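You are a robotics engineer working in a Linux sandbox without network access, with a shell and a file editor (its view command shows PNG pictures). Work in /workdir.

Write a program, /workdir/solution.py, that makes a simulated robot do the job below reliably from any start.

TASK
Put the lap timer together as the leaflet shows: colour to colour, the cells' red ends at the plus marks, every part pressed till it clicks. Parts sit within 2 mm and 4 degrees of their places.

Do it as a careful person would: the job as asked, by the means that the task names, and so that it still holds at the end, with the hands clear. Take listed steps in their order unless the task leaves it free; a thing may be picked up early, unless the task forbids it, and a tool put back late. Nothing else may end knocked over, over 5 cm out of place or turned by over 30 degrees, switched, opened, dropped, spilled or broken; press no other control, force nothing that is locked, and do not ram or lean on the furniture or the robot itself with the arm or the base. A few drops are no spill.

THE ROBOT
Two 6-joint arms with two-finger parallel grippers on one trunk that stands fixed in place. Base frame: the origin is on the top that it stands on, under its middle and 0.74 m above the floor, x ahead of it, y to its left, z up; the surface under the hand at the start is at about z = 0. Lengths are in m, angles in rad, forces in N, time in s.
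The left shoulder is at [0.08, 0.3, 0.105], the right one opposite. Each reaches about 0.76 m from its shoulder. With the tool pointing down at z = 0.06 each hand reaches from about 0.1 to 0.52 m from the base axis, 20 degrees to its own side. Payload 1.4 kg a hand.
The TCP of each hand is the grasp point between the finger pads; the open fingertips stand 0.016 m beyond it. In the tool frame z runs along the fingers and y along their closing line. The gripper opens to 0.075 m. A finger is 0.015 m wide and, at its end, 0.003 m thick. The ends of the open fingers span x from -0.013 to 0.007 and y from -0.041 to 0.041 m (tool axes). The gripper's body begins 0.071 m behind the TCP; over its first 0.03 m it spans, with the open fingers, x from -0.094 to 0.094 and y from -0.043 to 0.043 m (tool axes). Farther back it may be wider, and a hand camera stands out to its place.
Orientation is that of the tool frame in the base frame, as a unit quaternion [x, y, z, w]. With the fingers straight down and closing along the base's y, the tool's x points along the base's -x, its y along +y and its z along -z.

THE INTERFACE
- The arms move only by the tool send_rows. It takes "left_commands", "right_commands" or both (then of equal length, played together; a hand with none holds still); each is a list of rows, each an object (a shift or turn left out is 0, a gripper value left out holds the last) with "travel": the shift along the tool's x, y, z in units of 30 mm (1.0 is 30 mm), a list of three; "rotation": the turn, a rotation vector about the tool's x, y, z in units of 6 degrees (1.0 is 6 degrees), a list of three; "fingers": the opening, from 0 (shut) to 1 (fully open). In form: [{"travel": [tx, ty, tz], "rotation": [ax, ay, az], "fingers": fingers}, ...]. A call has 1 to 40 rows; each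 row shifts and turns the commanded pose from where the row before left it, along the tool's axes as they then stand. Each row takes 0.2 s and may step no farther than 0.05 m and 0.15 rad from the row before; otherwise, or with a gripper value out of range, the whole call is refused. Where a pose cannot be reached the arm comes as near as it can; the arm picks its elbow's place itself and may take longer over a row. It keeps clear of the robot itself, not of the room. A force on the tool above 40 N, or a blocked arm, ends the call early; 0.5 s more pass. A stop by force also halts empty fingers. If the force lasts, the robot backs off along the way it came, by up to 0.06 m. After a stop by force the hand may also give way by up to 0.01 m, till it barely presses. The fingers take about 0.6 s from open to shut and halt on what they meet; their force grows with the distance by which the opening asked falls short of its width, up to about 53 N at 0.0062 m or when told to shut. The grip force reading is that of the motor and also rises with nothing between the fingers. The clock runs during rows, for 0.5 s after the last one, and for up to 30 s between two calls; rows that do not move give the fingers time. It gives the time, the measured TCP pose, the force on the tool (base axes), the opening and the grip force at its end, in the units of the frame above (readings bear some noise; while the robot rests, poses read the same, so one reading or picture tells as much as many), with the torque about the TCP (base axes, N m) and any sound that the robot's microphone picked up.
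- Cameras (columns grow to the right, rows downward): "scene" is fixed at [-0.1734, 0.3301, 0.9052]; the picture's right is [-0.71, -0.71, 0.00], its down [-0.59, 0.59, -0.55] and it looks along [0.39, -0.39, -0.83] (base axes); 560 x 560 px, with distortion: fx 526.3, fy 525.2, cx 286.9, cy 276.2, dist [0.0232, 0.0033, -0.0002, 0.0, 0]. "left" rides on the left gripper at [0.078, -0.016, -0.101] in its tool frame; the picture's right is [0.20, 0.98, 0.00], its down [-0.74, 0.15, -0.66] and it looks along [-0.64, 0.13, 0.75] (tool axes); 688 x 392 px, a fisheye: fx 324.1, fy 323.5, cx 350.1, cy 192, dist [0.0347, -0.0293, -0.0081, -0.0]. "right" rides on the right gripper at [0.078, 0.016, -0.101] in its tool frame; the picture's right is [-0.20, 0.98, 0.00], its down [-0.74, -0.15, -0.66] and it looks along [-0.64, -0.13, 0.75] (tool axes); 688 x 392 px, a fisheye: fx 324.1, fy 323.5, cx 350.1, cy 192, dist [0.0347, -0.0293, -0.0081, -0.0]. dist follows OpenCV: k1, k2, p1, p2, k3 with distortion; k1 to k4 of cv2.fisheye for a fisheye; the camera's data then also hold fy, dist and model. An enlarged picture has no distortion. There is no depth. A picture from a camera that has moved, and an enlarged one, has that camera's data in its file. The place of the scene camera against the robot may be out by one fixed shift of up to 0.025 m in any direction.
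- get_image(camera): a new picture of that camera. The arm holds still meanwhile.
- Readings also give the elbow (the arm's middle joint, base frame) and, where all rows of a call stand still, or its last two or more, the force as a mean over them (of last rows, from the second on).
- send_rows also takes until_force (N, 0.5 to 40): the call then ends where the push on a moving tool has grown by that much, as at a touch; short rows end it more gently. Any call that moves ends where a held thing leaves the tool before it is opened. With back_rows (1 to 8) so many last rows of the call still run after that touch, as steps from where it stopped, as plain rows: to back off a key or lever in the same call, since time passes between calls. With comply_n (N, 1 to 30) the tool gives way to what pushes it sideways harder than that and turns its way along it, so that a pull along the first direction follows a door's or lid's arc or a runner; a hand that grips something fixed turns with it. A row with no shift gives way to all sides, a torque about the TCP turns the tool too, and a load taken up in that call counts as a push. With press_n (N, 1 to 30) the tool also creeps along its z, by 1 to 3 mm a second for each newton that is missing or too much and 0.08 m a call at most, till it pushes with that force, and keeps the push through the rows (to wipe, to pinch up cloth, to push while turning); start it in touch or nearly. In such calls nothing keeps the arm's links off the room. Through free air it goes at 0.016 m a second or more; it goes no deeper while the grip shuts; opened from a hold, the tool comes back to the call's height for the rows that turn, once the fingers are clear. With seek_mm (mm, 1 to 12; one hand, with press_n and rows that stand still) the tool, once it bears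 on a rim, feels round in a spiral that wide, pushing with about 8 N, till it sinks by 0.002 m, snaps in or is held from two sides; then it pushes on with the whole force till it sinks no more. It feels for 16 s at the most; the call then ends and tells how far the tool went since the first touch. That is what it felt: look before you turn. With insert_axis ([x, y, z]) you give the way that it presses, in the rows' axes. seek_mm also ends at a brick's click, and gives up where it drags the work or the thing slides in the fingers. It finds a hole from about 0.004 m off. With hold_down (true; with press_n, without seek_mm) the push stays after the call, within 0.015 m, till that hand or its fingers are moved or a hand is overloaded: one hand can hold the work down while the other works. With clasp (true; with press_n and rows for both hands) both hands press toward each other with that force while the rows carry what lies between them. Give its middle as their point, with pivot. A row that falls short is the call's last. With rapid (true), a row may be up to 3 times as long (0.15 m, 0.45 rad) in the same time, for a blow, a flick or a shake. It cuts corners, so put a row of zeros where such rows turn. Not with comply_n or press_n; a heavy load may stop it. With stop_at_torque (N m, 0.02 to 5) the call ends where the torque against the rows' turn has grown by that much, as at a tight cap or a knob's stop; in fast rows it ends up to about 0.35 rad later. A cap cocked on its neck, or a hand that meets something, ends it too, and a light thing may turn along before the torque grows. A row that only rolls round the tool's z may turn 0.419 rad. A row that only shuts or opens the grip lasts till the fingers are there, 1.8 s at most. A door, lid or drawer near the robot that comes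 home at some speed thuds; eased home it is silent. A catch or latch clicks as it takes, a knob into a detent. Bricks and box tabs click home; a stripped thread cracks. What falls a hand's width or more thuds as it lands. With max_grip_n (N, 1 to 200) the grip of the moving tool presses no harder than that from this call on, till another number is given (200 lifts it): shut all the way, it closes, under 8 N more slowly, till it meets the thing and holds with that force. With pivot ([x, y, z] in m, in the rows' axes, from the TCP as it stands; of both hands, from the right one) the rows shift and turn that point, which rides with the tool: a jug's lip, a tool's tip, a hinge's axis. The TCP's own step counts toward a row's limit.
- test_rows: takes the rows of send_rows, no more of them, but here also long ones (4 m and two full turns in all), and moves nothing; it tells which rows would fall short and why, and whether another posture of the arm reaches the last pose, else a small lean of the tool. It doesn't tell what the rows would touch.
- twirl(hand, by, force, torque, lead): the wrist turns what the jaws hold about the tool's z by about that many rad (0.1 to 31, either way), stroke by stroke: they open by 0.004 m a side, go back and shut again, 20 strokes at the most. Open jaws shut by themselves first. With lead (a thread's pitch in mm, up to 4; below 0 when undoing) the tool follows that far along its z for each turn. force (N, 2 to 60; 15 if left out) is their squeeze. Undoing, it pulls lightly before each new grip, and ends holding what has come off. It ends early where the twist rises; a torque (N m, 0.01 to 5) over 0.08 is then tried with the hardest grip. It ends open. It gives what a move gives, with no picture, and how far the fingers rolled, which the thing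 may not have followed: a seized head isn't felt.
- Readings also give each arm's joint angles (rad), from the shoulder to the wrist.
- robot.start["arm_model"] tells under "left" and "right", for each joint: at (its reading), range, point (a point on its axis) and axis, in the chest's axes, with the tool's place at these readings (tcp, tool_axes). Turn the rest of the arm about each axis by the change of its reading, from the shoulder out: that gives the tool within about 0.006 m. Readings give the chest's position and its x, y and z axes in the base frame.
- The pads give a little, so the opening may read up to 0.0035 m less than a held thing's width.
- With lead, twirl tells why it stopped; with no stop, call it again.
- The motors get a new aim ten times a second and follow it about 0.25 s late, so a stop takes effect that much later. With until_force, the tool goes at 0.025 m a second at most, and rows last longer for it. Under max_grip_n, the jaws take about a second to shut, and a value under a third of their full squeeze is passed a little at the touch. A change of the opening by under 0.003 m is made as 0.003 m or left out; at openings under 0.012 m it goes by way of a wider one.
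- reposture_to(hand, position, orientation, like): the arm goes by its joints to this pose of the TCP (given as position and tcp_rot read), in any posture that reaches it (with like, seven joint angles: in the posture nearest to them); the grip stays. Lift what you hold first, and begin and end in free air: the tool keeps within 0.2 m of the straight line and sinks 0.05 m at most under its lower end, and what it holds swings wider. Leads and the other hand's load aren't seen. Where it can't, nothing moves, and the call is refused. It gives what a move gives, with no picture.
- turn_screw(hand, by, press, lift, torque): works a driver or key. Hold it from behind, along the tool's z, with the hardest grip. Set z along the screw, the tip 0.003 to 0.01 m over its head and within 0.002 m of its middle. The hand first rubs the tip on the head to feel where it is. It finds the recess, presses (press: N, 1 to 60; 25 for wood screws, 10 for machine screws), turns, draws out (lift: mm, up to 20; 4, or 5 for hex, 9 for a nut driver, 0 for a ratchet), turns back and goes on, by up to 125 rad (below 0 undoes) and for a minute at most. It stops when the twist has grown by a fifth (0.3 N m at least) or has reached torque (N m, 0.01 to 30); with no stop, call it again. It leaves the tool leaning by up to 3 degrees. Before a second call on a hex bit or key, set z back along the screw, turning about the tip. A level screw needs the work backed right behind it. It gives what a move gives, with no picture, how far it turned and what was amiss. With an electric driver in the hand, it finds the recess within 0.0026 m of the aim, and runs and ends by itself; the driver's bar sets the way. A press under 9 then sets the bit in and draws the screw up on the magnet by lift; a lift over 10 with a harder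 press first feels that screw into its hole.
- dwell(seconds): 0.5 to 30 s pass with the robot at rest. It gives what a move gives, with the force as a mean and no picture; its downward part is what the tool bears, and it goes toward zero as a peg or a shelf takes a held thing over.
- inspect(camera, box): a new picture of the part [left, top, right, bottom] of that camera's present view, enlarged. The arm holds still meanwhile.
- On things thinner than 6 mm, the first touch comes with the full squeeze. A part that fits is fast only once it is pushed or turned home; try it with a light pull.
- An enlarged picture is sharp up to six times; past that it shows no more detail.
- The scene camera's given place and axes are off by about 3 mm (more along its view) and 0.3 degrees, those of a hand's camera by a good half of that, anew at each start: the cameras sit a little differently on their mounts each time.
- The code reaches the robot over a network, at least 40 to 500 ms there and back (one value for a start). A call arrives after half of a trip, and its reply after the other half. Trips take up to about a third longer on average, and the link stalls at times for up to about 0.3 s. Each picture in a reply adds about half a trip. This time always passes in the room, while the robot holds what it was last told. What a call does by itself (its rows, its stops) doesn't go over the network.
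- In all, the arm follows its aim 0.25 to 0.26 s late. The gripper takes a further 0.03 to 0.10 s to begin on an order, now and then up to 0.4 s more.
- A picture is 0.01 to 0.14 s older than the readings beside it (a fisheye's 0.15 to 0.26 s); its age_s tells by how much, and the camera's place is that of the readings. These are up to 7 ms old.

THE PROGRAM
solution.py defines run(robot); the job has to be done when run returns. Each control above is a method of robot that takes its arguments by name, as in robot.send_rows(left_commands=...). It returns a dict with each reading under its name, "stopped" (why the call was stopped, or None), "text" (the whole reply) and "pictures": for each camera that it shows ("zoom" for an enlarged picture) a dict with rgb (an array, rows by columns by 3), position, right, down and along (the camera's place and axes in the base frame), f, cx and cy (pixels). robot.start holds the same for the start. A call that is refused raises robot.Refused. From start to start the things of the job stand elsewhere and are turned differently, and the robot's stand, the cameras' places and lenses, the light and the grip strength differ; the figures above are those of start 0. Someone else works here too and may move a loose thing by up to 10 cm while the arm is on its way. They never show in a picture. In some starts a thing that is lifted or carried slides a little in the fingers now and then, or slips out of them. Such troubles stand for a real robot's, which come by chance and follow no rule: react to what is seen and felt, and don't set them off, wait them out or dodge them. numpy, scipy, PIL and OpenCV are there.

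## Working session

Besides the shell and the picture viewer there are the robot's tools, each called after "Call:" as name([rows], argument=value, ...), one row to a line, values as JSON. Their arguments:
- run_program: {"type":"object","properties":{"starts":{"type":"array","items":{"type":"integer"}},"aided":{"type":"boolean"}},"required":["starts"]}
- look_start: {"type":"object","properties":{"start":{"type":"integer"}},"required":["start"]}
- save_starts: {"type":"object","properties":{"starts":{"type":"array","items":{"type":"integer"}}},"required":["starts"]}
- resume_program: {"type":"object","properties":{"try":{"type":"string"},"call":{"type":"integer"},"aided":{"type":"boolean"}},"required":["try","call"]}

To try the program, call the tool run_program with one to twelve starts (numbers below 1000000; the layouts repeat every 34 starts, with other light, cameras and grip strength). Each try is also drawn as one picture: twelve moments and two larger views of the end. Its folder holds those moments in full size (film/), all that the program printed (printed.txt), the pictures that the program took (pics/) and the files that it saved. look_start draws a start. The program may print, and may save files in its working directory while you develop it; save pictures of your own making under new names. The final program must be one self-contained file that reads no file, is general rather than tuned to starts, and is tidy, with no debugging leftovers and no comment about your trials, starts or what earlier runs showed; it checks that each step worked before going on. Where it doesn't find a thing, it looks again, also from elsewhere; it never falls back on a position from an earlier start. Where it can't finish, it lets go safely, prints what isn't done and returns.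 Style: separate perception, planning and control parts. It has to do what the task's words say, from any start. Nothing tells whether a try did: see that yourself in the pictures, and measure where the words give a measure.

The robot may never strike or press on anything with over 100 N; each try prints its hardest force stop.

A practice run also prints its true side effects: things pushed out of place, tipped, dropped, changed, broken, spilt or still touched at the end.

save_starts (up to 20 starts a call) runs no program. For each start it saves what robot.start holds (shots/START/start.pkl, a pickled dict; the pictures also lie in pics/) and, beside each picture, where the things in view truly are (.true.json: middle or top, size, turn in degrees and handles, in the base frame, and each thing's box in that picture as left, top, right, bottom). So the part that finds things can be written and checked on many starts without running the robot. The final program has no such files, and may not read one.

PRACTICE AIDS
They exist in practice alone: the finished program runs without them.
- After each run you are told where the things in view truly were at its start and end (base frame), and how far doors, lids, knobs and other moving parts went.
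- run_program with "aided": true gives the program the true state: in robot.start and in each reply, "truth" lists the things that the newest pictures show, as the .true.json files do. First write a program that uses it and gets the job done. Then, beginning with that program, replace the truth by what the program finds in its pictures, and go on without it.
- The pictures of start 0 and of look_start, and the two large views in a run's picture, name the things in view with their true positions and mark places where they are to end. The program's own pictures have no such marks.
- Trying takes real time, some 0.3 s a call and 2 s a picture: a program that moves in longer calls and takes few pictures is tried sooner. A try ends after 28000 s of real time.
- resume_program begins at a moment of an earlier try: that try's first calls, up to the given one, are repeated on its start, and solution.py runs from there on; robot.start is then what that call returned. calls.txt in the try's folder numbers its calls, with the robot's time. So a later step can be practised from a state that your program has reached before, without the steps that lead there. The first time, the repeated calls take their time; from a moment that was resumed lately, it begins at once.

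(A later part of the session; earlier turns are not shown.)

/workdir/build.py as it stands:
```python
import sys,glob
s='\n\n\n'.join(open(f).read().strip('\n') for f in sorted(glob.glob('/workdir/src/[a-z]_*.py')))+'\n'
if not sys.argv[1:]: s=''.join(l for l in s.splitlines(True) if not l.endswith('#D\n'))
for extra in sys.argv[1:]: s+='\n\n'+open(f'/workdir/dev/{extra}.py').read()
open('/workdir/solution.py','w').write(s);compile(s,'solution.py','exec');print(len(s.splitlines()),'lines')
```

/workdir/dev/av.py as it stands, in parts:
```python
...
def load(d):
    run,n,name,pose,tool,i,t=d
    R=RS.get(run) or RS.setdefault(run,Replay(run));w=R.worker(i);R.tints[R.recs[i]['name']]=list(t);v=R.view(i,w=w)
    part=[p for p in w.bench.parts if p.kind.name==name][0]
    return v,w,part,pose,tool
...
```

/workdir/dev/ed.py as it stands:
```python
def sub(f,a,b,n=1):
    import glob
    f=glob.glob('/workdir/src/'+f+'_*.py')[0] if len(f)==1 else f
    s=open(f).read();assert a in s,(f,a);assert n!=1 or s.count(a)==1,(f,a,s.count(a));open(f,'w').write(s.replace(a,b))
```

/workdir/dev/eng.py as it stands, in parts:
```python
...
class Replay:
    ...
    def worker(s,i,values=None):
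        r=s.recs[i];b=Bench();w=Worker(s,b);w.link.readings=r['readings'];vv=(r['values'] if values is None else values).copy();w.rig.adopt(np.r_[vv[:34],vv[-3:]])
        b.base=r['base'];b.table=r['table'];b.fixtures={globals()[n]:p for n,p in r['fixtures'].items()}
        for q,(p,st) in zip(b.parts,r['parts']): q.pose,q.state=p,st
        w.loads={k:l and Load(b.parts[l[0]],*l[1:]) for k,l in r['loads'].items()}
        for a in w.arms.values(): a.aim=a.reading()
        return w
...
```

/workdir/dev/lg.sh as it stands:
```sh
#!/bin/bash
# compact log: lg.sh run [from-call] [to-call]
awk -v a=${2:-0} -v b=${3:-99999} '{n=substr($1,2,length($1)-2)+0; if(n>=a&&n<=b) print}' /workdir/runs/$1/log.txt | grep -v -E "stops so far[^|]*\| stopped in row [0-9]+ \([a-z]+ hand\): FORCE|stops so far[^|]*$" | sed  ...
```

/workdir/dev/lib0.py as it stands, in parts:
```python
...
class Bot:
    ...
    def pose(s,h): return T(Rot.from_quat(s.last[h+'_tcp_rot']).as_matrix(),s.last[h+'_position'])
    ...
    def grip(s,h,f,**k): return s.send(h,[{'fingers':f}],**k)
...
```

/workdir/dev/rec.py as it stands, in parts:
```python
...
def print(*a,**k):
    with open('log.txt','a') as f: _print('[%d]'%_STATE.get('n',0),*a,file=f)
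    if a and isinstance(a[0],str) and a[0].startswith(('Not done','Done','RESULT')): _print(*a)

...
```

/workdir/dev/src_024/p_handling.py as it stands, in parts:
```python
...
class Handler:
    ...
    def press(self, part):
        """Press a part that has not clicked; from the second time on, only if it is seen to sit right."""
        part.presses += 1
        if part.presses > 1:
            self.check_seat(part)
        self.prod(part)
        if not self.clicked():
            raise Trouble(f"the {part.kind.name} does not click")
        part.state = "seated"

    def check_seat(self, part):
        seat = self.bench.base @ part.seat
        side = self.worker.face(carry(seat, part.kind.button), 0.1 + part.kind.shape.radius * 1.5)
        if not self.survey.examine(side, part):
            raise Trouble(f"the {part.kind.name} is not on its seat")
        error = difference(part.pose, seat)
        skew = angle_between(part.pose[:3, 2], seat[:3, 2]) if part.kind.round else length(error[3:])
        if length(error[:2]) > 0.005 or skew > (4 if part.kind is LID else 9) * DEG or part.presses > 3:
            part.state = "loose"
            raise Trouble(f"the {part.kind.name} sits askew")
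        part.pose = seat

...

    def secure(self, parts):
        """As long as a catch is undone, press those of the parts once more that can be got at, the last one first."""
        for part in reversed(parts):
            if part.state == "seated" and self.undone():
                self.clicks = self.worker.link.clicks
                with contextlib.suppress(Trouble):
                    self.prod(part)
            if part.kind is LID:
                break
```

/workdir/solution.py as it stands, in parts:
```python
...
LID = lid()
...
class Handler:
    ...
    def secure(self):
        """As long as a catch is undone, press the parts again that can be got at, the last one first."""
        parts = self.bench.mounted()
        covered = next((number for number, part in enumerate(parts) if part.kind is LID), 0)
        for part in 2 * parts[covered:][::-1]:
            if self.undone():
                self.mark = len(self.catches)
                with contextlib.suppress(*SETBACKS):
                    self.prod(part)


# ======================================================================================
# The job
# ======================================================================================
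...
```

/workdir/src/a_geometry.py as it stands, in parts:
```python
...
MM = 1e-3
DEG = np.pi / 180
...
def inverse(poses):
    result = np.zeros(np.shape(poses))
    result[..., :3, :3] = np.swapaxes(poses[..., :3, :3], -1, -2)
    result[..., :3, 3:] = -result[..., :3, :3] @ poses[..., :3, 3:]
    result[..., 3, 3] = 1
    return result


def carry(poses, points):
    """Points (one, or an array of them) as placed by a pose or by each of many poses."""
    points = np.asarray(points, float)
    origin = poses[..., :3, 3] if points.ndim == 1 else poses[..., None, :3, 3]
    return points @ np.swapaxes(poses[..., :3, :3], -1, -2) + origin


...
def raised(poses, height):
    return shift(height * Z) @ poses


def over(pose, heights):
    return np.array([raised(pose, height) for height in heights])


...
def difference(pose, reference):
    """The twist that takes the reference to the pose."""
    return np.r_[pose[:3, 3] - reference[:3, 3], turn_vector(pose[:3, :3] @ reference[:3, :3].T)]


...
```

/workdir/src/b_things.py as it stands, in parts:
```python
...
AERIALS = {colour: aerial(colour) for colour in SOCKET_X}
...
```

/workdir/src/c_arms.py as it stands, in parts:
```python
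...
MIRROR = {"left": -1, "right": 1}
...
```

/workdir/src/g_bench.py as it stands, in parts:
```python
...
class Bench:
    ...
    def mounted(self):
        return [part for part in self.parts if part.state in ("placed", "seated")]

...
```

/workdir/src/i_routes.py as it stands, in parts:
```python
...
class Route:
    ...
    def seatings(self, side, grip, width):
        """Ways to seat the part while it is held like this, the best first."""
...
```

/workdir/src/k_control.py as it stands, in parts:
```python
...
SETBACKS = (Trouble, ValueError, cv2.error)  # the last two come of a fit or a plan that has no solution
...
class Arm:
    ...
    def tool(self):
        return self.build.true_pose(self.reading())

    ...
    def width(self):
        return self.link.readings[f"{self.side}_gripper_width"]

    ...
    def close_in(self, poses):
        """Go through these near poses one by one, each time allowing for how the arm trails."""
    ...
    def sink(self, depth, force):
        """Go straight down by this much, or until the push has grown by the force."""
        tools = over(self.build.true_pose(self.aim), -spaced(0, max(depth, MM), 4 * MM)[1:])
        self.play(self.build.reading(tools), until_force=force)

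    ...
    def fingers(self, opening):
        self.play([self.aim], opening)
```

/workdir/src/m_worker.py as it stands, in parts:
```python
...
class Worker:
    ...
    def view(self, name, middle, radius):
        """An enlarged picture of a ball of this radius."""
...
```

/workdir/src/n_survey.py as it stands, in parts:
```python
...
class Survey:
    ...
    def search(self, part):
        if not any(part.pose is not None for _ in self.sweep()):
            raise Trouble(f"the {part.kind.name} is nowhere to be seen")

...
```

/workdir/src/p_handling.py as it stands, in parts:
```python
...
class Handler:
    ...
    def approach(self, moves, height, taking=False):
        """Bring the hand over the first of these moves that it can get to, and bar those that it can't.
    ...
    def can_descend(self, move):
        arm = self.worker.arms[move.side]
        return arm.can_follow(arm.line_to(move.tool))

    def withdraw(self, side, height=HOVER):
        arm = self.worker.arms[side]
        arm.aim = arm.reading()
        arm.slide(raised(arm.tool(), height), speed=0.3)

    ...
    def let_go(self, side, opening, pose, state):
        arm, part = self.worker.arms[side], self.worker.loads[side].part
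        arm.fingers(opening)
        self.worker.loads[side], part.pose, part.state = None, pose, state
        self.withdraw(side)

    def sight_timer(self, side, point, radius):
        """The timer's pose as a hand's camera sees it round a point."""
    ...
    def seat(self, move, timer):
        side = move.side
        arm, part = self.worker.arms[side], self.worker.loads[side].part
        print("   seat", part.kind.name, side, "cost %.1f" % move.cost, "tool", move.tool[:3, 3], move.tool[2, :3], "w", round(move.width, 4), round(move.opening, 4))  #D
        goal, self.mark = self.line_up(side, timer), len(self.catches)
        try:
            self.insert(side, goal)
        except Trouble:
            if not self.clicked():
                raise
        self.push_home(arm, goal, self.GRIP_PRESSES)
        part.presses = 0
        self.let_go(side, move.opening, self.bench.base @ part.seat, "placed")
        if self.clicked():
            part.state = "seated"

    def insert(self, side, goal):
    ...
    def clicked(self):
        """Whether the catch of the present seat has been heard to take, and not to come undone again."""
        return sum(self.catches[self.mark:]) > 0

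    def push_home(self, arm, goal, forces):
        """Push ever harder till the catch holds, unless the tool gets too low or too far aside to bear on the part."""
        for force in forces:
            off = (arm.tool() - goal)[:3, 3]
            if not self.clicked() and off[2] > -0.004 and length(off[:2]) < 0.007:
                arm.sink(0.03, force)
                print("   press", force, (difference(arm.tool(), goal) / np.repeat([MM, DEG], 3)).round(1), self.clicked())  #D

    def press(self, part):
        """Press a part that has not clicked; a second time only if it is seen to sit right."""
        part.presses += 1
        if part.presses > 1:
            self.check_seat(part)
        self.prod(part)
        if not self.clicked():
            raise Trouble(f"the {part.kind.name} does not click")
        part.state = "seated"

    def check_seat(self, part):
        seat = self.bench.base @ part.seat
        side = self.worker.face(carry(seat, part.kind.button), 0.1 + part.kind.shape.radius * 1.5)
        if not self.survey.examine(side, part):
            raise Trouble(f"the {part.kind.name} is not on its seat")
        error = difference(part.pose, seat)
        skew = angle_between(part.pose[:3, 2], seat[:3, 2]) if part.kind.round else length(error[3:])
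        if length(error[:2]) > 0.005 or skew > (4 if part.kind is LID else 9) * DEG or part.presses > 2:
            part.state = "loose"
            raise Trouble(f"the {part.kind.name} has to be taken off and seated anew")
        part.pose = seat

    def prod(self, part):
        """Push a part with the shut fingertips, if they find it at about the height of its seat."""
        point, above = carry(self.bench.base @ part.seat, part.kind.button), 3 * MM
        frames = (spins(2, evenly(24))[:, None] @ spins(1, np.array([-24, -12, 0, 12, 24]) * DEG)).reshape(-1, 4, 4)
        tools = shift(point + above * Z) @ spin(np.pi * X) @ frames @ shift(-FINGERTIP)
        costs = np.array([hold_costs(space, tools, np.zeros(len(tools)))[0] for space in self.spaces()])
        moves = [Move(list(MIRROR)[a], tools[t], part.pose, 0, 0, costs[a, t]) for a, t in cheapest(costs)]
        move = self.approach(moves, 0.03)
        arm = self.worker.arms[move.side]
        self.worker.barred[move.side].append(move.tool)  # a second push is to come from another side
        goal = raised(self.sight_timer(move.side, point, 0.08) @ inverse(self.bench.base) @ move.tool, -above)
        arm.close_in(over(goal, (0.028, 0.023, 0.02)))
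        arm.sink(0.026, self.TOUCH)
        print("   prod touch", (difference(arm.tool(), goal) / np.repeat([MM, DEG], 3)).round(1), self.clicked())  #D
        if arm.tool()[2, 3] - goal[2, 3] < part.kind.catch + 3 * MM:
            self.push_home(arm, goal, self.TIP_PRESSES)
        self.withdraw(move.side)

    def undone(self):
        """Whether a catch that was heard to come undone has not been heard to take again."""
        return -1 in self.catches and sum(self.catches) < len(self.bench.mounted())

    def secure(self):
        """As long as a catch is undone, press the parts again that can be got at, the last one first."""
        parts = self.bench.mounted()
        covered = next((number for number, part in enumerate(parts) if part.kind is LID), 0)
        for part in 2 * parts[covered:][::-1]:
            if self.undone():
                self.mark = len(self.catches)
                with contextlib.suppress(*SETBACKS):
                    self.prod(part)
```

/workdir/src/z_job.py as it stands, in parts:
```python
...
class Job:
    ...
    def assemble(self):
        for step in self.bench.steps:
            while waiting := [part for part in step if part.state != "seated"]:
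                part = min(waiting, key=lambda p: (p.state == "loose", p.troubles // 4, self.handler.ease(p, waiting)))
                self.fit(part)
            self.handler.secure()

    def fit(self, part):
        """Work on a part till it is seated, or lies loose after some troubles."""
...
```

```bash
cd /workdir && grep -v -E "timer 0.[789]|press (10|18|28) .*False|prod touch" runs/028_start40/log.txt | sed -e 's/  */ /g' | cut -c1-200 | head -50; echo; grep -E "prod touch|press" runs/028_start40/log.txt | sed -e 's/  */ /g' | awk '{n=substr($1,2,length($1)-2)+0; if(n>1040&&n<1200) print}' | head -50
```

```text
[1161] == green aerial placed t 1915 cpu 33
[1172] Trouble: the green aerial does not click
[1172] == green aerial placed t 1928 cpu 34
[1176] examine green aerial [390, 391, -854, -781, -797, -816, -835, -341, -963, -989] q1.00 f0.98 [ 0.9 0.7 1.2 0.2 -0.2 0. ]
[1187] Trouble: the green aerial does not click
[1187] == green aerial placed t 1950 cpu 38
[1191] examine green aerial [393, 393, -792, -756, -885, -787, -890, -334, -943, -973] q1.00 f0.98 [ 0.4 0.1 1.2 0. -0. 0. ]
[1191] Trouble: the green aerial has to be taken off and seated anew
[1191] == green aerial loose t 1954 cpu 41
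[1194] examine green aerial [515, 510, -1005, -992, -975, -1022, -965, -649, -339, -996] q0.80 f0.95 [ 0.2 -0.6 -1.7 -0. -0.2 0. ]
[1194] take green aerial left cost 0.5 tool [0.338 0.004 0.116] [ 0.278 0.001 -0.961] w 0.018 0.032
[1202] sank [ 0.5 0.4 1. -0.2 0. 0.4] width 0.0164
[1203] send_rows: heard: pop
[1204] in hand 603 125 q0.79 f0.95 [11.4 0.9 3.9 -1.4 11.1 -0.3]
[1204] == green aerial held t 1979 cpu 44
[1207] send_rows: heard: pop, pop
[1208] send_rows: heard: pop
[1210] set down left cost 3.0 tool [0.173 0.003 0.069] [ 0.084 -0.023 -0.996] up [0. 0. 1.]
[1213] == green aerial loose t 1998 cpu 46
[1219] examine green aerial [-554, -547, -213, -364, -364, -503, -162] q0.15 f0.63 None
[1220] Trouble: the green aerial is not where it was seen
[1220] == red aerial loose t 2007 cpu 48
[1226] examine red aerial [750, 750, 754, 755, -14, -545, -164] q0.87 f0.94 [-2.2 -1.6 0.3 -0.6 0.1 -0. ]
[1226] take red aerial left cost 3.3 tool [0.237 0.284 0.018] [-0.678 -0. -0.735] w 0.018 0.032
[1234] sank [ 1. -0.5 -0.9 0.2 -0.2 0.1] width 0.0161
[1236] in hand 373 373 q0.73 f0.87 [-0.5 -0.5 -0.6 0.2 -0.4 0.2]
[1236] == red aerial held t 2034 cpu 53
[1239] set down left cost 2.8 tool [0.25 0.237 0.062] [ 0.715 0.008 -0.7 ] up [0. 0. 1.]
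[1242] == red aerial loose t 2050 cpu 55
[1246] examine red aerial [639, 640, 638, -472, -452] q0.90 f0.95 [-0.3 -0.9 -0.5 0. -0.1 -0. ]
[1246] take red aerial left cost 0.0 tool [0.251 0.232 0.067] [ 0.139 -0.001 -0.99 ] w 0.018 0.032
[1254] sank [-0.9 -1.4 0.4 0.3 -0.4 -0.1] width 0.0164
[1256] in hand 628 628 q0.78 f0.93 [-0.6 0.2 -0.5 0.9 -0.3 0.1]
[1256] == red aerial held t 2067 cpu 57
[1259] seat red aerial left cost 0.0 tool [0.343 0.103 0.113] [ 0.141 0.01 -0.99 ] w 0.018 0.032
[1260] in hand 630 630 q0.79 f0.93 [-0.2 0.2 -0.3 -0.1 0. -0. ]
[1261] timer 0.23 400 [-0. -2.9 0.9 0.1 -0. 0.4] [0.46 0.47 2.02 0.93 0.96 0.18]
[1264] Trouble: the timer can't be made out where it stood
[1265] == red aerial held t 2078 cpu 60
[1268] seat red aerial left cost 0.0 tool [0.27 0.099 0.113] [ 0.14 0.009 -0.99 ] w 0.018 0.032
[1269] in hand 578 578 q0.75 f0.91 [ 0.4 0.4 0.1 -0.2 0.1 -0. ]
[1270] timer 0.07 368 [ 3.1 -0.1 -0.2 -0. 0. 0.2] [0.59 0.7 1.84 0.9 0.97 0.62]
[1273] Trouble: the timer can't be made out where it stood
[1274] == red aerial held t 2088 cpu 63
[1277] seat red aerial left cost 0.0 tool [0.27 0.099 0.113] [ 0.139 0.006 -0.99 ] w 0.018 0.032
[1278] in hand 577 577 q0.75 f0.91 [ 0.3 0.1 0. -0.1 -0. -0. ]
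[1279] timer 0.07 365 [ 3. 0.3 0.6 0. -0. 0.4] [0.61 0.71 1.86 0.92 0.98 0.63]
[1282] Trouble: the timer can't be made out where it stood
[1283] == red aerial held t 2098 cpu 66
[1286] set down left cost 2.4 tool [0.251 0.233 0.066] [ 0.139 0.003 -0.99 ] up [0. 0. 1.]

[1050] prod touch [-0. 0.4 1.8 0.1 0. 0.1] False
[1051] press 10 [-0.9 0.4 1.6 0.1 -0.1 0. ] False
[1052] press 18 [-0.7 2.3 1.2 0.4 -0.3 -0.1] False
[1053] press 28 [-1.3 2.6 0.1 -0. -1. -0.5] False
[1065] prod touch [-1.5 0.5 0.8 0.1 -0.1 0.3] False
[1066] press 10 [-1. 0.7 0.9 0.3 -0.4 0.2] False
[1067] press 18 [-0.3 0.2 0.3 0.3 -0.3 0.1] False
[1068] press 28 [-1.2 0.9 -1.4 1.2 -1.2 -0.1] False
[1080] prod touch [ 1.1 -1. 2.1 -0.7 -0.4 -0. ] False
[1081] press 10 [ 6.6 -6.2 2.1 -2.4 -2.1 0. ] False
[1090] prod touch [-0.4 -1.4 3.3 -0.4 -0.1 -0.1] False
[1091] press 10 [-1. -2.2 2.8 -0.9 0.1 -0. ] False
[1092] press 18 [-2.2 -3.1 2.6 -2.9 0.8 0.1] False
[1093] press 28 [ -3.7 -11.8 -4.5 -8.8 1.7 0. ] False
[1103] prod touch [-0.2 -0. 1.5 -0. 0.1 -0.1] False
[1104] press 10 [-0.7 0.5 1.2 0.2 0.2 0. ] False
[1105] press 18 [-0.6 1.4 1.2 0. 0.2 -0.2] False
[1106] press 28 [-1.4 1.1 -0. -0.4 -0.4 -0.1] False
[1118] prod touch [-1. 1.5 4.9 0.6 0.1 0.3] False
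[1119] press 10 [-0.7 2.3 4.1 1. 0.3 0. ] False
[1120] press 18 [-2.1 4.1 3.7 3.4 0.6 0. ] False
[1121] press 28 [-2.7 13.2 -2.8 9.4 1.3 0.1] False
[1133] prod touch [ 0.1 -1.5 2.8 -0.6 -0.4 0. ] False
[1134] press 10 [ 2.8 -3.7 2.8 -1.3 -1.1 -0. ] False
[1135] press 18 [ 7.7 -7.6 1.7 -3. -3.2 0.1] False
[1144] prod touch [ 0.8 2.3 3.6 0.2 -0.5 0.4] False
[1145] press 10 [ 0.7 2.4 2.8 0.6 -1. 0.2] False
[1146] press 18 [ 0.9 2.4 2.5 0.9 -2.5 -0.2] False
[1147] press 28 [ 9.6 6.3 -4. 3.4 -8.3 -0.4] False
[1157] prod touch [ 0.8 0.2 1.5 -0.2 0. 0.2] False
[1158] press 10 [ 0.2 0.7 1.4 -0.1 0. 0.1] False
[1159] press 18 [-0.7 1.8 1.2 -0.1 -0.1 -0. ] False
[1160] press 28 [-0.9 2.2 0.3 -0.3 -0.4 -0.2] False
[1170] prod touch [ 2.4 -1.1 2.7 -0.3 -1. 0.3] False
[1171] press 10 [ 9.1 -5.6 2.1 -2. -3.2 0.6] False
[1185] prod touch [ 0.5 -5.8 5.3 -2.5 -0.3 -0.2] False
[1186] press 10 [ 0.9 -13.9 4.5 -6.2 -0.3 -0.6] False
```

```bash
cd /workdir && cat runs/027_start40/printed.txt | cut -c1-300 | head -5; ls runs/028_start40/film runs/028_start40/pics | head -30; grep -h -E "heard" runs/028_start40/log.txt | cut -c1-100; python - <<'EOF'
import re,glob,collections
# force at which each kind snapped
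H=collections.defaultdict(collections.Counter)
for f in sorted(glob.glob('/workdir/runs/02[2-7]*/log.txt')):
    cur=None;snap=None
    for l in open(f):
        m=re.search(r'== (.*?) (loose|held|placed|seated)',l)
        if m: cur=m.group(1).split()[-1]
        if 'heard' in l: snap=l.split('heard:')[1].split('|')[0].strip();continue
        if snap:
            m=re.search(r'\]\s+(press \d+|touch|prod touch|seek|above)',l)
            H[cur][(m.group(1) if m else 'other',snap)]+=1;snap=None
for k,v in H.items(): print(k,sorted(v.items()))
EOF
```

```text
RESULT [] troubles 3 cpu 286
runs/028_start40/film:
00_0s.png
01_55s.png
02_159s.png
03_273s.png
04_432s.png
05_825s.png
06_1019s.png
07_1401s.png
08_1727s.png
09_2126s.png
10_2901s.png
11_3195s.png

runs/028_start40/pics:
1009_zoom.json
1009_zoom.png
1022_zoom.json
1022_zoom.png
1036_zoom.json
1036_zoom.png
1046_zoom.json
1046_zoom.png
1059_zoom.json
1059_zoom.png
1072_zoom.json
1072_zoom.png
1085_zoom.json
1085_zoom.png
1096_zoom.json
[1203]    send_rows: heard: pop
[1207]    send_rows: heard: pop, pop
[1208]    send_rows: heard: pop
receiver [(('press 10', 'snap'), 51), (('press 16', 'snap'), 42), (('press 22', 'snap'), 1), (('press 28', 'snap'), 1), (('seek', 'snap'), 1), (('touch', 'snap'), 4)]
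cell [(('press 10', 'snap'), 32), (('press 16', 'snap'), 8), (('touch', 'snap'), 10)]
processor [(('other', 'thud'), 1), (('press 10', 'snap'), 16), (('press 16', 'snap'), 6), (('prod touch', 'snap'), 1), (('seek', 'snap'), 1)]
lid [(('other', 'pop'), 1), (('press 10', 'snap'), 9), (('press 16', 'snap'), 11), (('press 22', 'snap'), 2), (('prod touch', 'snap'), 1)]
aerial [(('other', 'pop'), 1), (('other', 'snap'), 7), (('press 10', 'snap'), 13), (('press 10', 'snap, pop'), 11), (('press 16', 'snap'), 36), (('press 16', 'snap, pop'), 17), (('press 18', 'snap'), 1), (('press 22', 'snap'), 14), (('press 22', 'snap, pop'), 1), (('seek', 'snap'), 4), (('seek', 'snap, pop'), 1), (('touch', 'snap, pop'), 1)]
knob [(('other', 'snap'), 3), (('press 10', 'snap'), 7), (('press 10', 'snap, pop'), 1), (('press 16', 'snap'), 3), (('press 22', 'snap'), 1), (('seek', 'snap'), 4), (('touch', 'snap'), 3)]
```

```bash
cd /workdir && python - <<'EOF'
import pickle
f=open('runs/028_start40/views.pkl','rb');V=[]
try:
    while 1: V.append(pickle.load(f))
except EOFError: pass
print([(v['n'],v['name'][0],round(v['radius'],2)) for v in V if 1190<v['n']<1300])
EOF
python dev/sh.py 028_start40 1194 1204 1219 1220 1261 1264 plain; cat dev/sh.py | head -20
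```

```text
[(1191, 'l', 0.07), (1194, 'l', 0.07), (1204, 'l', 0.05), (1219, 'r', 0.07), (1220, 'r', 0.17), (1226, 'l', 0.07), (1236, 'l', 0.05), (1246, 'l', 0.07), (1256, 'l', 0.05), (1260, 'l', 0.05), (1261, 'l', 0.08), (1264, 'l', 0.22), (1269, 'l', 0.05), (1270, 'l', 0.08), (1273, 'l', 0.22), (1278, 'l', 0.05), (1279, 'l', 0.08), (1282, 'l', 0.22), (1293, 'l', 0.07)]
# show recorded views with the recorded state drawn: sh.py run n1 n2 ... [size]
exec(open('/workdir/dev/eng.py').read())
args=sys.argv[1:];size=600;plain='plain' in args;args=[a for a in args if a!='plain']
if args[-1].startswith('s'): size=int(args.pop()[1:])
ims=[];R=None
for a in args:
    if 'start' in a: R=Replay(a);continue
    i=R.find(int(a));[R.view(j) for j in range(max(0,i-8),i)];w=R.worker(i);v=R.view(i,w=w);s=size/v.size[0];im=canvas(v,s)
    if not plain:
        for sh,p in w.bench.things(): draw(im,v,sh,p,s,others=[t for t in w.bench.things() if t[0] is not sh])
        for k,l in w.loads.items():
            if l: draw(im,v,l.part.kind.shape,w.arms[k].tool()@l.in_hand,s)
    ims.append(label(im,a+' '+v.name))
n=min(len(ims),max(1,1900//size));ims+=[ims[0]*0]*(-len(ims)%n)
cv2.imwrite('/workdir/v/sh.png',np.vstack([np.hstack(ims[k:k+n]) for k in range(0,len(ims),n)]))
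```

View /workdir/v/sh.png

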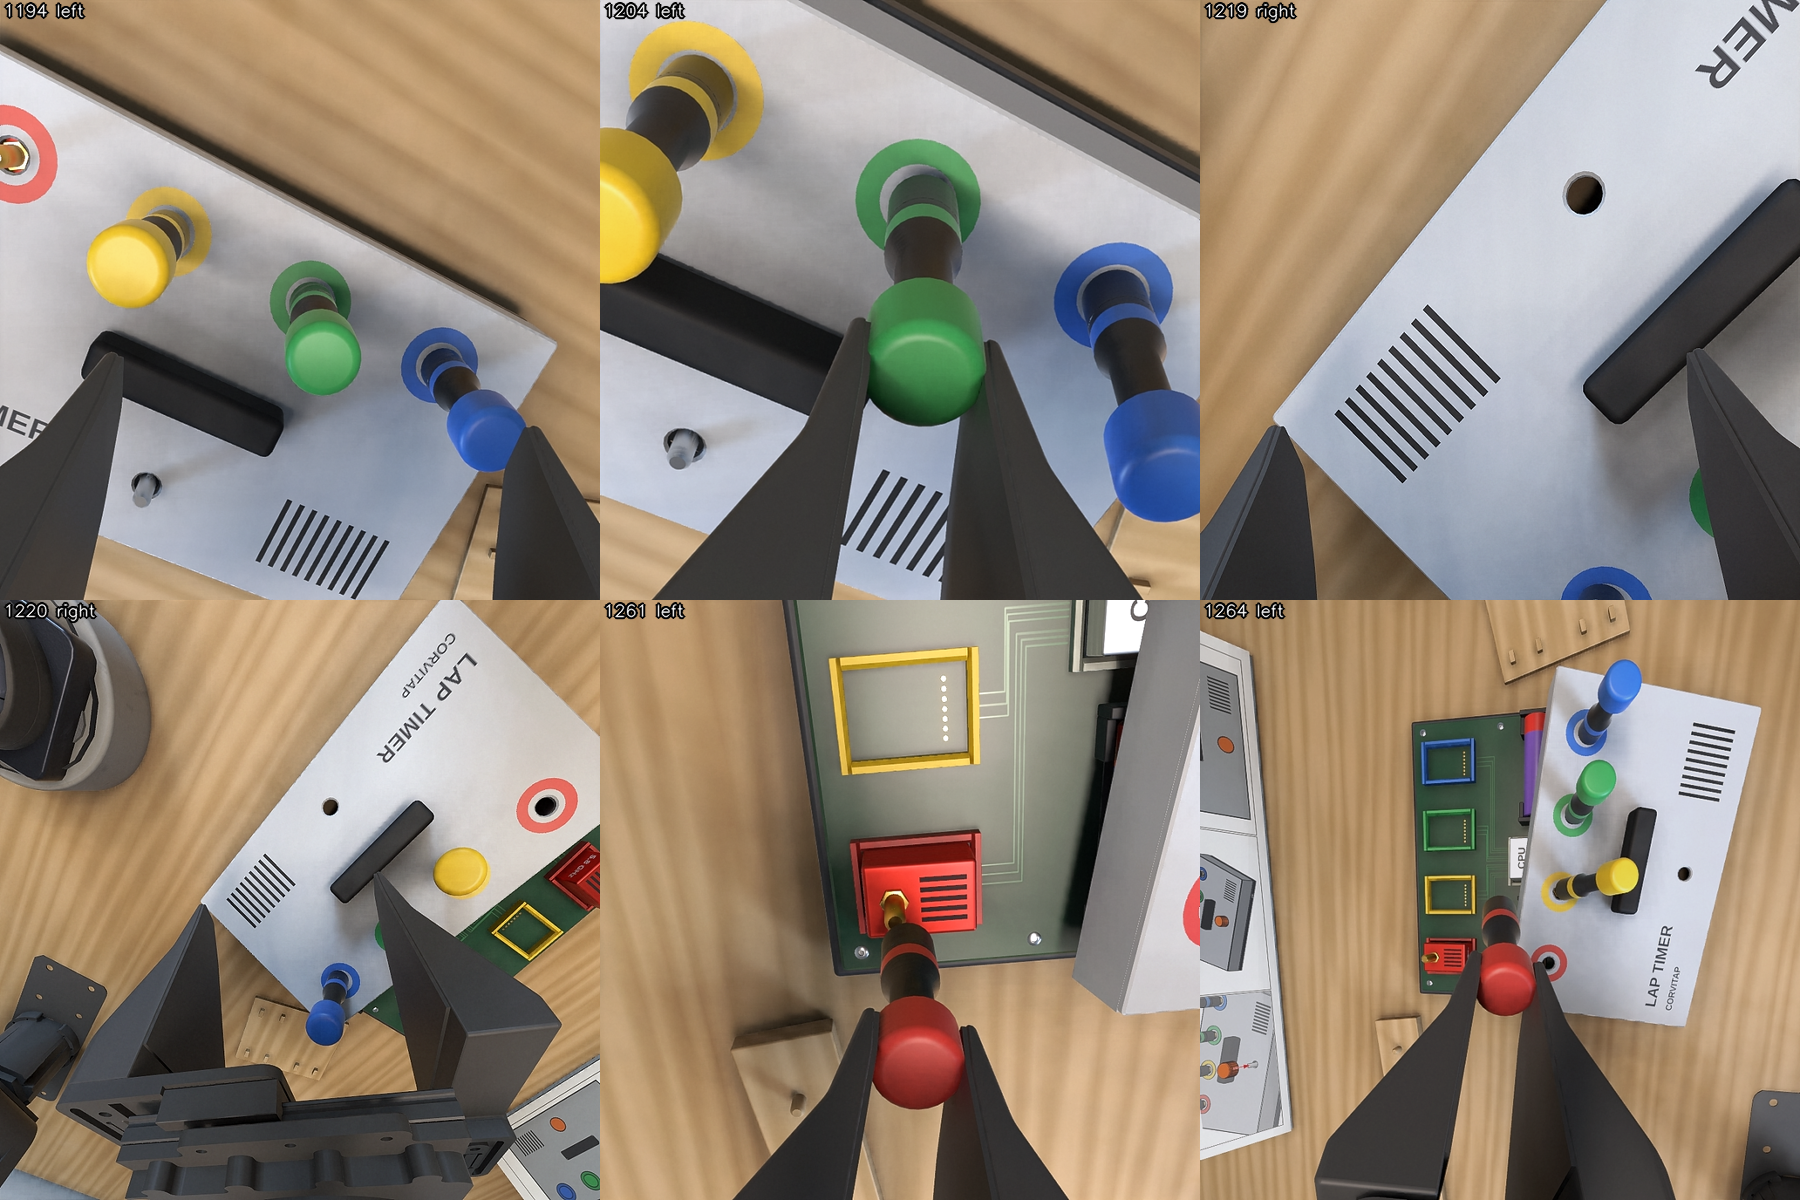

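```bash
cd /workdir && cat > dev/opts.py <<'EOF'
RESUME='/workdir/runs/027_start40/ck/755.pkl'
def PATCH(job):
    h=job.handler;part=[p for p in job.bench.parts if p.kind.name=='green aerial'][0];h.mark=len(h.catches)
    for t in h.worker.barred.values(): t.clear()
    route=h.route(part)
    moves=sorted((m for side in MIRROR for g in part.kind.grips if g.seats for m in route.seatings(side,g.pose,g.width)),key=lambda m:m.cost)
    move=h.approach(moves,0.03,taking=True);arm=h.worker.arms[move.side]
    goal=h.sight_timer(move.side,part.pose[:3,3],0.08)@inverse(h.bench.base)@move.tool
    def rep(t): _print(t,(difference(arm.tool(),goal)/np.repeat([MM,DEG],3)).round(1),h.catches[h.mark:],h.worker.link.readings[move.side+'_ft_force'],arm.width())
    arm.fingers(move.opening);arm.close_in(over(goal,(0.034,0.03,0.026)));arm.close_in(over(goal,(0.012,0.006,0.003,0.002)));rep('at')
    arm.fingers(0);rep('shut')
    for f in (10,16,22,28,34):
        if not h.clicked(): arm.sink(0.03,f);rep('press %d'%f)
    arm.fingers(move.opening);rep('open');h.withdraw(move.side);rep('up')
    h.worker.view(move.side,part.pose[:3,3],0.06)
    raise KeyboardInterrupt
EOF
python build.py x_common xj
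```

```text
2655 lines
```

Call:
resume_program(try="027_start40", call=755)

```text
start 40: the program ran to its end; ended at 1362 s after 19 calls; force stops 0; side effects: none; picture: runs/029_start40/film.png
truly, at the start (base frame, m): red receiver middle [0.458, 0.247, 0.011], turned -90.0 degrees; yellow receiver middle [0.436, 0.011, 0.011], turned 76.0 degrees; green receiver middle [0.544, 0.356, 0.011], turned 97.0 degrees; blue receiver middle [0.281, 0.308, 0.011], turned 68.0 degrees; purple cell middle [0.09, -0.16, 0.009], turned -43.0 degrees; purple cell middle [0.291, -0.144, 0.013], turned -74.0 degrees; processor module middle [0.176, -0.04, 0.014], turned -120.0 degrees; grey timer lid middle [0.401, -0.326, 0.024], turned -167.0 degrees; red stub aerial middle [0.246, 0.258, 0.008], turned -162.0 degrees; yellow stub aerial middle [0.416, 0.148, 0.016], turned -18.0 degrees; green stub aerial middle [0.35, 0.434, 0.008], turned 96.0 degrees; blue stub aerial middle [0.185, 0.354, 0.008], turned 14.0 degrees; orange menu knob middle [0.373, -0.189, 0.008], turned -166.0 degrees; peg block middle [0.38, 0.262, 0.011], turned -83.0 degrees; cell rest middle [0.267, -0.151, 0.004], turned -74.0 degrees; leaflet middle [0.609, 0.07, 0.133], turned -90.0 degrees
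truly, at the end (base frame, m): red receiver middle [0.334, 0.102, 0.037], turned -91.0 degrees; yellow receiver middle [0.334, 0.054, 0.037], turned -90.0 degrees; green receiver middle [0.334, 0.006, 0.037], turned -90.0 degrees; blue receiver middle [0.334, -0.042, 0.037], turned -90.0 degrees; processor module middle [0.266, 0.03, 0.036], turned -91.0 degrees; grey timer lid middle [0.3, 0.03, 0.037], turned -90.0 degrees; red stub aerial middle [0.246, 0.258, 0.008], turned -162.0 degrees; yellow stub aerial middle [0.342, 0.054, 0.08], turned 173.0 degrees; green stub aerial middle [0.342, 0.006, 0.08], turned 76.0 degrees; blue stub aerial middle [0.342, -0.042, 0.08], turned 133.0 degrees; orange menu knob middle [0.373, -0.189, 0.008], turned -166.0 degrees; timer base middle [0.3, 0.03, 0.016], turned -90.0 degrees; cell rest middle [0.266, -0.151, 0.004], turned -74.0 degrees; leaflet middle [0.609, 0.07, 0.133], turned -90.0 degrees; peg block middle [0.38, 0.262, 0.011], turned -83.0 degrees
at [-0.2  0.1  2.8  0.2 -0.1 -0. ] [] [-0.1, 1.2, 0.6] 0.0325
shut [-0.1  0.3  2.3  0.2 -0.1 -0. ] [] [0.0, -0.5, 0.2] 0.0164
press 10 [ 0.2 -0.4  2.2 -0.4 -0.3  0.2] [] [-1.8, 0.6, -0.5] 0.0164
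press 16 [-0.5 -2.   0.3 -2.1  0.2  0.4] [] [-1.3, 1.5, 0.7] 0.0164
press 22 [-0.  -1.5 -0.2 -2.5  0.4  0.9] [1] [0.4, 3.9, 0.8] 0.0164
open [-0.4 -3.1 -0.8 -1.9  0.2  0.5] [1] [-0.6, 0.7, 0.2] 0.0325
up [-0.6 -3.5 49.5 -1.8  0.1  0.4] [1] [-0.9, 0.3, -0.1] 0.0325
RESULT ['red aerial', 'knob'] troubles 3 cpu 3
```

```bash
cd /workdir && python - <<'EOF'
exec(open('/workdir/dev/ed.py').read())
sub('p',"""        self.let_go(side, move.opening, self.bench.base @ part.seat, "placed")
        if self.clicked():
            part.state = "seated"
""","""        self.let_go(side, move.opening, self.bench.base @ part.seat, "placed")
        part.state = "seated" if self.clicked() else "placed"
""")
sub('p',"""        \"\"\"Whether the catch of the present seat has been heard to take, and not to come undone again.\"\"\"
        return sum(self.catches[self.mark:]) > 0
""","""        return 1 in self.catches[self.mark:]

    def undone(self):
        \"\"\"Whether a catch that was heard to come undone has not been heard to take again.\"\"\"
        return -1 in self.catches and sum(self.catches) < sum(part.state != "loose" for part in self.bench.parts)
""")
sub('p',"""    def undone(self):
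        \"\"\"Whether a catch that was heard to come undone has not been heard to take again.\"\"\"
        return -1 in self.catches and sum(self.catches) < len(self.bench.mounted())

""","")
sub('p',"""        \"\"\"Push ever harder till the catch holds, unless the tool gets too low or too far aside to bear on the part.\"\"\"
""","""        \"\"\"Push ever harder till all catches hold, unless the tool gets too low or too far aside to bear on the part.\"\"\"
""")
sub('p',"if not self.clicked() and off[2] > -0.004","if (self.undone() or not self.clicked()) and off[2] > -0.004")
sub('p',"""        \"\"\"Press a part that has not clicked; a second time only if it is seen to sit right.\"\"\"
        part.presses += 1
        if part.presses > 1:
            self.check_seat(part)
        self.prod(part)
        if not self.clicked():
""","""        \"\"\"Press a part that has not clicked; from the second time on, only if it is seen to sit right.\"\"\"
        part.presses += 1
        if not self.clicked():
            if part.presses > 1:
                self.check_seat(part)
            self.push(part)
        if not self.clicked():
""")
sub('p',"part.presses > 2:","part.presses > 3:")
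sub('p',"""    def prod(self, part):
""","""    def push(self, part):
        \"\"\"An aerial is so tall that a fingertip would cock it, so it is pushed in the grip.\"\"\"
        return self.push_in_grip(part) if part.kind in AERIALS.values() else self.prod(part)

    def push_in_grip(self, part):
        route = self.route(part)
        moves = [move for side in MIRROR for grip in part.kind.grips if grip.seats
                 for move in route.seatings(side, grip.pose, grip.width)]
        move = self.approach(sorted(moves, key=lambda move: move.cost), 0.03, taking=True)
        arm, goal = self.worker.arms[move.side], self.aim_at(move, part)
        arm.fingers(move.opening)
        arm.close_in(over(goal, (0.034, 0.03, 0.026)))
        arm.sink(0.02, self.TOUCH + 2)
        try:
            if arm.tool()[2, 3] - goal[2, 3] < 0.012:
                arm.close_in(over(goal, (0.004, 0.003, 0.002)))
                arm.fingers(0)
                print("   regrip", (difference(arm.tool(), goal) / np.repeat([MM, DEG], 3)).round(1), arm.width())  #D
                self.push_home(arm, goal, self.GRIP_PRESSES)
        finally:
            arm.fingers(move.opening)
        self.withdraw(move.side)

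    def aim_at(self, move, part):
        \"\"\"The pose of a move at a mounted part, set right by a look at the timer. The next push is to use another.\"\"\"
        self.worker.barred[move.side].append(move.tool)
        timer = self.sight_timer(move.side, carry(self.bench.base @ part.seat, part.kind.button), 0.08)
        return timer @ inverse(self.bench.base) @ move.tool

    def prod(self, part):
""")
sub('p',"""        arm = self.worker.arms[move.side]
        self.worker.barred[move.side].append(move.tool)  # a second push is to come from another side
        goal = raised(self.sight_timer(move.side, point, 0.08) @ inverse(self.bench.base) @ move.tool, -above)
""","""        arm, goal = self.worker.arms[move.side], raised(self.aim_at(move, part), -above)
""")
sub('p',"""    def secure(self):
        \"\"\"As long as a catch is undone, press the parts again that can be got at, the last one first.\"\"\"
        parts = self.bench.mounted()
""","""    def secure(self, parts):
        \"\"\"As long as a catch is undone, press the parts again that can be got at, the last one first.\"\"\"
""")
sub('p',"""            if self.undone():
                self.mark = len(self.catches)
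                with contextlib.suppress(*SETBACKS):
                    self.prod(part)""","""            if part.state == "seated" and self.undone():
                self.mark = len(self.catches)
                with contextlib.suppress(*SETBACKS):
                    self.push(part)""")
sub('z',"""                self.fit(part)
            self.handler.secure()
""","""                mark = len(self.worker.link.catches)
                self.fit(part)
                if -1 in self.worker.link.catches[mark:]:
                    self.handler.secure([part, part])
            self.handler.secure(self.bench.mounted())
""")
EOF
cat > dev/opts.py <<'EOF'
STOP=lambda job,part: job.worker.link.readings['time_s']>3000
RESUME='/workdir/runs/027_start40/ck/755.pkl'
def PATCH(job):
    h=job.handler;part=[p for p in job.bench.parts if p.kind.name=='green aerial'][0]
    for t in h.worker.barred.values(): t.clear()
    print('undone',h.undone(),h.catches)
    # first a press on an aerial that holds, then on the one that doesn't
    for p in job.bench.parts:
        if p.kind.name in('yellow aerial','blue aerial'):
            h.mark=len(h.catches);h.push(p);print(p.kind.name,h.catches[h.mark:])
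    h.secure([part,part]);print('undone',h.undone())
EOF
python build.py x_common xj; sed -n '/def push_home/,$p' src/p_handling.py | awk 'length>120 && !/#D/'
```

```text
2683 lines
```

Call:
resume_program(try="027_start40", call=755)

```text
start 40: the program ran to its end; ended at 1543 s after 137 calls; force stops 0; side effects: none; picture: runs/030_start40/film.png
truly, at the start (base frame, m): red receiver middle [0.458, 0.247, 0.011], turned -90.0 degrees; yellow receiver middle [0.436, 0.011, 0.011], turned 76.0 degrees; green receiver middle [0.544, 0.356, 0.011], turned 97.0 degrees; blue receiver middle [0.281, 0.308, 0.011], turned 68.0 degrees; purple cell middle [0.09, -0.16, 0.009], turned -43.0 degrees; purple cell middle [0.291, -0.144, 0.013], turned -74.0 degrees; processor module middle [0.176, -0.04, 0.014], turned -120.0 degrees; grey timer lid middle [0.401, -0.326, 0.024], turned -167.0 degrees; red stub aerial middle [0.246, 0.258, 0.008], turned -162.0 degrees; yellow stub aerial middle [0.416, 0.148, 0.016], turned -18.0 degrees; green stub aerial middle [0.35, 0.434, 0.008], turned 96.0 degrees; blue stub aerial middle [0.185, 0.354, 0.008], turned 14.0 degrees; orange menu knob middle [0.373, -0.189, 0.008], turned -166.0 degrees; peg block middle [0.38, 0.262, 0.011], turned -83.0 degrees; cell rest middle [0.267, -0.151, 0.004], turned -74.0 degrees; leaflet middle [0.609, 0.07, 0.133], turned -90.0 degrees
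truly, at the end (base frame, m): red receiver middle [0.334, 0.102, 0.037], turned -91.0 degrees; yellow receiver middle [0.334, 0.054, 0.037], turned -90.0 degrees; green receiver middle [0.334, 0.006, 0.037], turned -90.0 degrees; blue receiver middle [0.334, -0.042, 0.037], turned -90.0 degrees; processor module middle [0.266, 0.03, 0.036], turned -91.0 degrees; grey timer lid middle [0.3, 0.03, 0.037], turned -90.0 degrees; red stub aerial middle [0.342, 0.102, 0.08], turned 76.0 degrees; yellow stub aerial middle [0.342, 0.054, 0.08], turned 177.0 degrees; green stub aerial middle [0.342, 0.006, 0.08], turned 76.0 degrees; blue stub aerial middle [0.342, -0.042, 0.08], turned 132.0 degrees; orange menu knob middle [0.26, 0.03, 0.054], turned 10.0 degrees; peg block middle [0.38, 0.262, 0.011], turned -83.0 degrees; cell rest middle [0.266, -0.151, 0.004], turned -74.0 degrees; timer base middle [0.3, 0.03, 0.016], turned -90.0 degrees
RESULT [] troubles 3 cpu 20
```

```bash
cd /workdir && W=150 dev/lg.sh 030_start40 | grep -v -E "timer 0|in hand|off by|examine|sank" | head -60
```

```text
[755] undone True [1, 1, 1, 1, 1, 1, 1, 1, 1, 1, -1, 1, 1, -1]
[768] send_rows: heard: pop
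[768] regrip [0.7 -0. 1.9 -0.1 -0.5 0.1] 0.0164
[769] press 10 [0.1 -0.9 2.7 -0.7 -0.4 0.2] False
[770] send_rows: heard: snap | stopped in row 5 (left hand): FORCE
[770] press 16 [0.1 -1.1 1.5 -1.6 -0.3 0.1] True
[771] press 22 [0.1 -1.1 1.4 -1.7 -0.1 0.2] True
[773] yellow aerial [-1, 1]
[788] regrip [0.2 0.2 2.8 0. 0. 0.4] 0.0164
[789] send_rows: heard: pop | stopped in row 3 (right hand): FORCE
[789] press 10 [-0.5 1. 2.6 0.5 0.1 0.5] False
[790] press 16 [-0.8 2. 2.3 0.7 0.3 0.5] False
[791] press 22 [-1.3 1.5 2. 2.5 0.6 0.2] False
[792] send_rows: heard: snap
[793] blue aerial [-1, 1]
[808] regrip [0.1 0. 1.7 0.2 -0.1 -0.2] 0.0164
[809] press 10 [0.4 -0.4 1.2 -0.5 -0.1 -0.1] False
[810] press 16 [0.1 -1.9 0.8 -1.3 -0.1 -0.] False
[811] send_rows: heard: snap | stopped in row 6 (left hand): FORCE
[811] press 22 [-0.1 -1.3 -1.2 -2.9 -0. 0.4] True
[813] undone False
[813] == red aerial loose t 1419 cpu 4
[817] take red aerial left cost 3.3 tool [0.237 0.285 0.018] [-0.678 -0. -0.735] w 0.018 0.032
[827] == red aerial held t 1442 cpu 9
[830] set down left cost 2.8 tool [0.25 0.239 0.062] [0.713 0.005 -0.701] up [0. 0. 1.]
[833] == red aerial loose t 1459 cpu 11
[837] take red aerial left cost 0.0 tool [0.25 0.231 0.067] [0.137 -0.001 -0.991] w 0.018 0.032
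[847] == red aerial held t 1476 cpu 14
[850] seat red aerial left cost 0.0 tool [0.343 0.104 0.112] [0.14 -0.012 -0.99] w 0.018 0.032
[856] above [-0.5 -0.3 13.6 0.2 -0.3 -0.1]
[857] touch [-1.3 -0.5 1.4 0. -0.4 -0.1] False
[858] press 10 [-0.9 -0.4 0.8 -0. -0.3 -0.] False
[859] send_rows: heard: snap | stopped in row 3 (left hand): FORCE
[859] press 16 [-0.7 -0.3 0.1 -0. -0.3 0.] True
[861] == knob loose t 1493 cpu 16
[867] take knob right cost 0.1 tool [0.374 -0.19 0.02] [-0.019 -0.01 -1.] w 0.022 0.036
[877] == knob held t 1515 cpu 18
[880] seat knob right cost 0.0 tool [0.256 0.03 0.065] [-0.002 -0. -1.] w 0.022 0.036
[886] above [-0.3 0.3 12.4 0.3 -0.2 -0.2]
[887] touch [1.4 -1. 2.3 0.1 -0.6 -0.4] False
[888] send_rows: heard: snap | stopped in row 3 (right hand): FORCE
[888] press 10 [0.8 -0.5 0.9 0.3 -0.5 -0.4] True
[892] RESULT [] troubles 3 cpu 20
```

```bash
cd /workdir && python - <<'EOF'
exec(open('/workdir/dev/ed.py').read())
sub('p',"""        \"\"\"As long as a catch is undone, press the parts again that can be got at, the last one first.\"\"\"
        covered = next((number for number, part in enumerate(parts) if part.kind is LID), 0)
        for part in 2 * parts[covered:][::-1]:
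            if part.state == "seated" and self.undone():
                self.mark = len(self.catches)
                with contextlib.suppress(*SETBACKS):
                    self.push(part)""","""        \"\"\"As long as a catch is undone, press the parts again that can be got at, the last one first.

        A push that itself undoes a catch is repeated at once.\"\"\"
        covered = next((number for number, part in enumerate(parts) if part.kind is LID), 0)
        for part in 2 * parts[covered:][::-1]:
            self.mark = len(self.catches)
            for _ in range(4):
                if part.state == "seated" and self.undone():
                    with contextlib.suppress(*SETBACKS):
                        self.push(part)
                if sum(self.catches[self.mark:]) >= 0:
                    break""")
EOF
cat > dev/opts.py <<'EOF'
STOP=lambda job,part: job.worker.link.readings['time_s']>3000
EOF
python build.py && awk 'length>120' solution.py; python build.py x_common xj; cp -r src dev/src_031
```

```text
2632 lines
2688 lines
```

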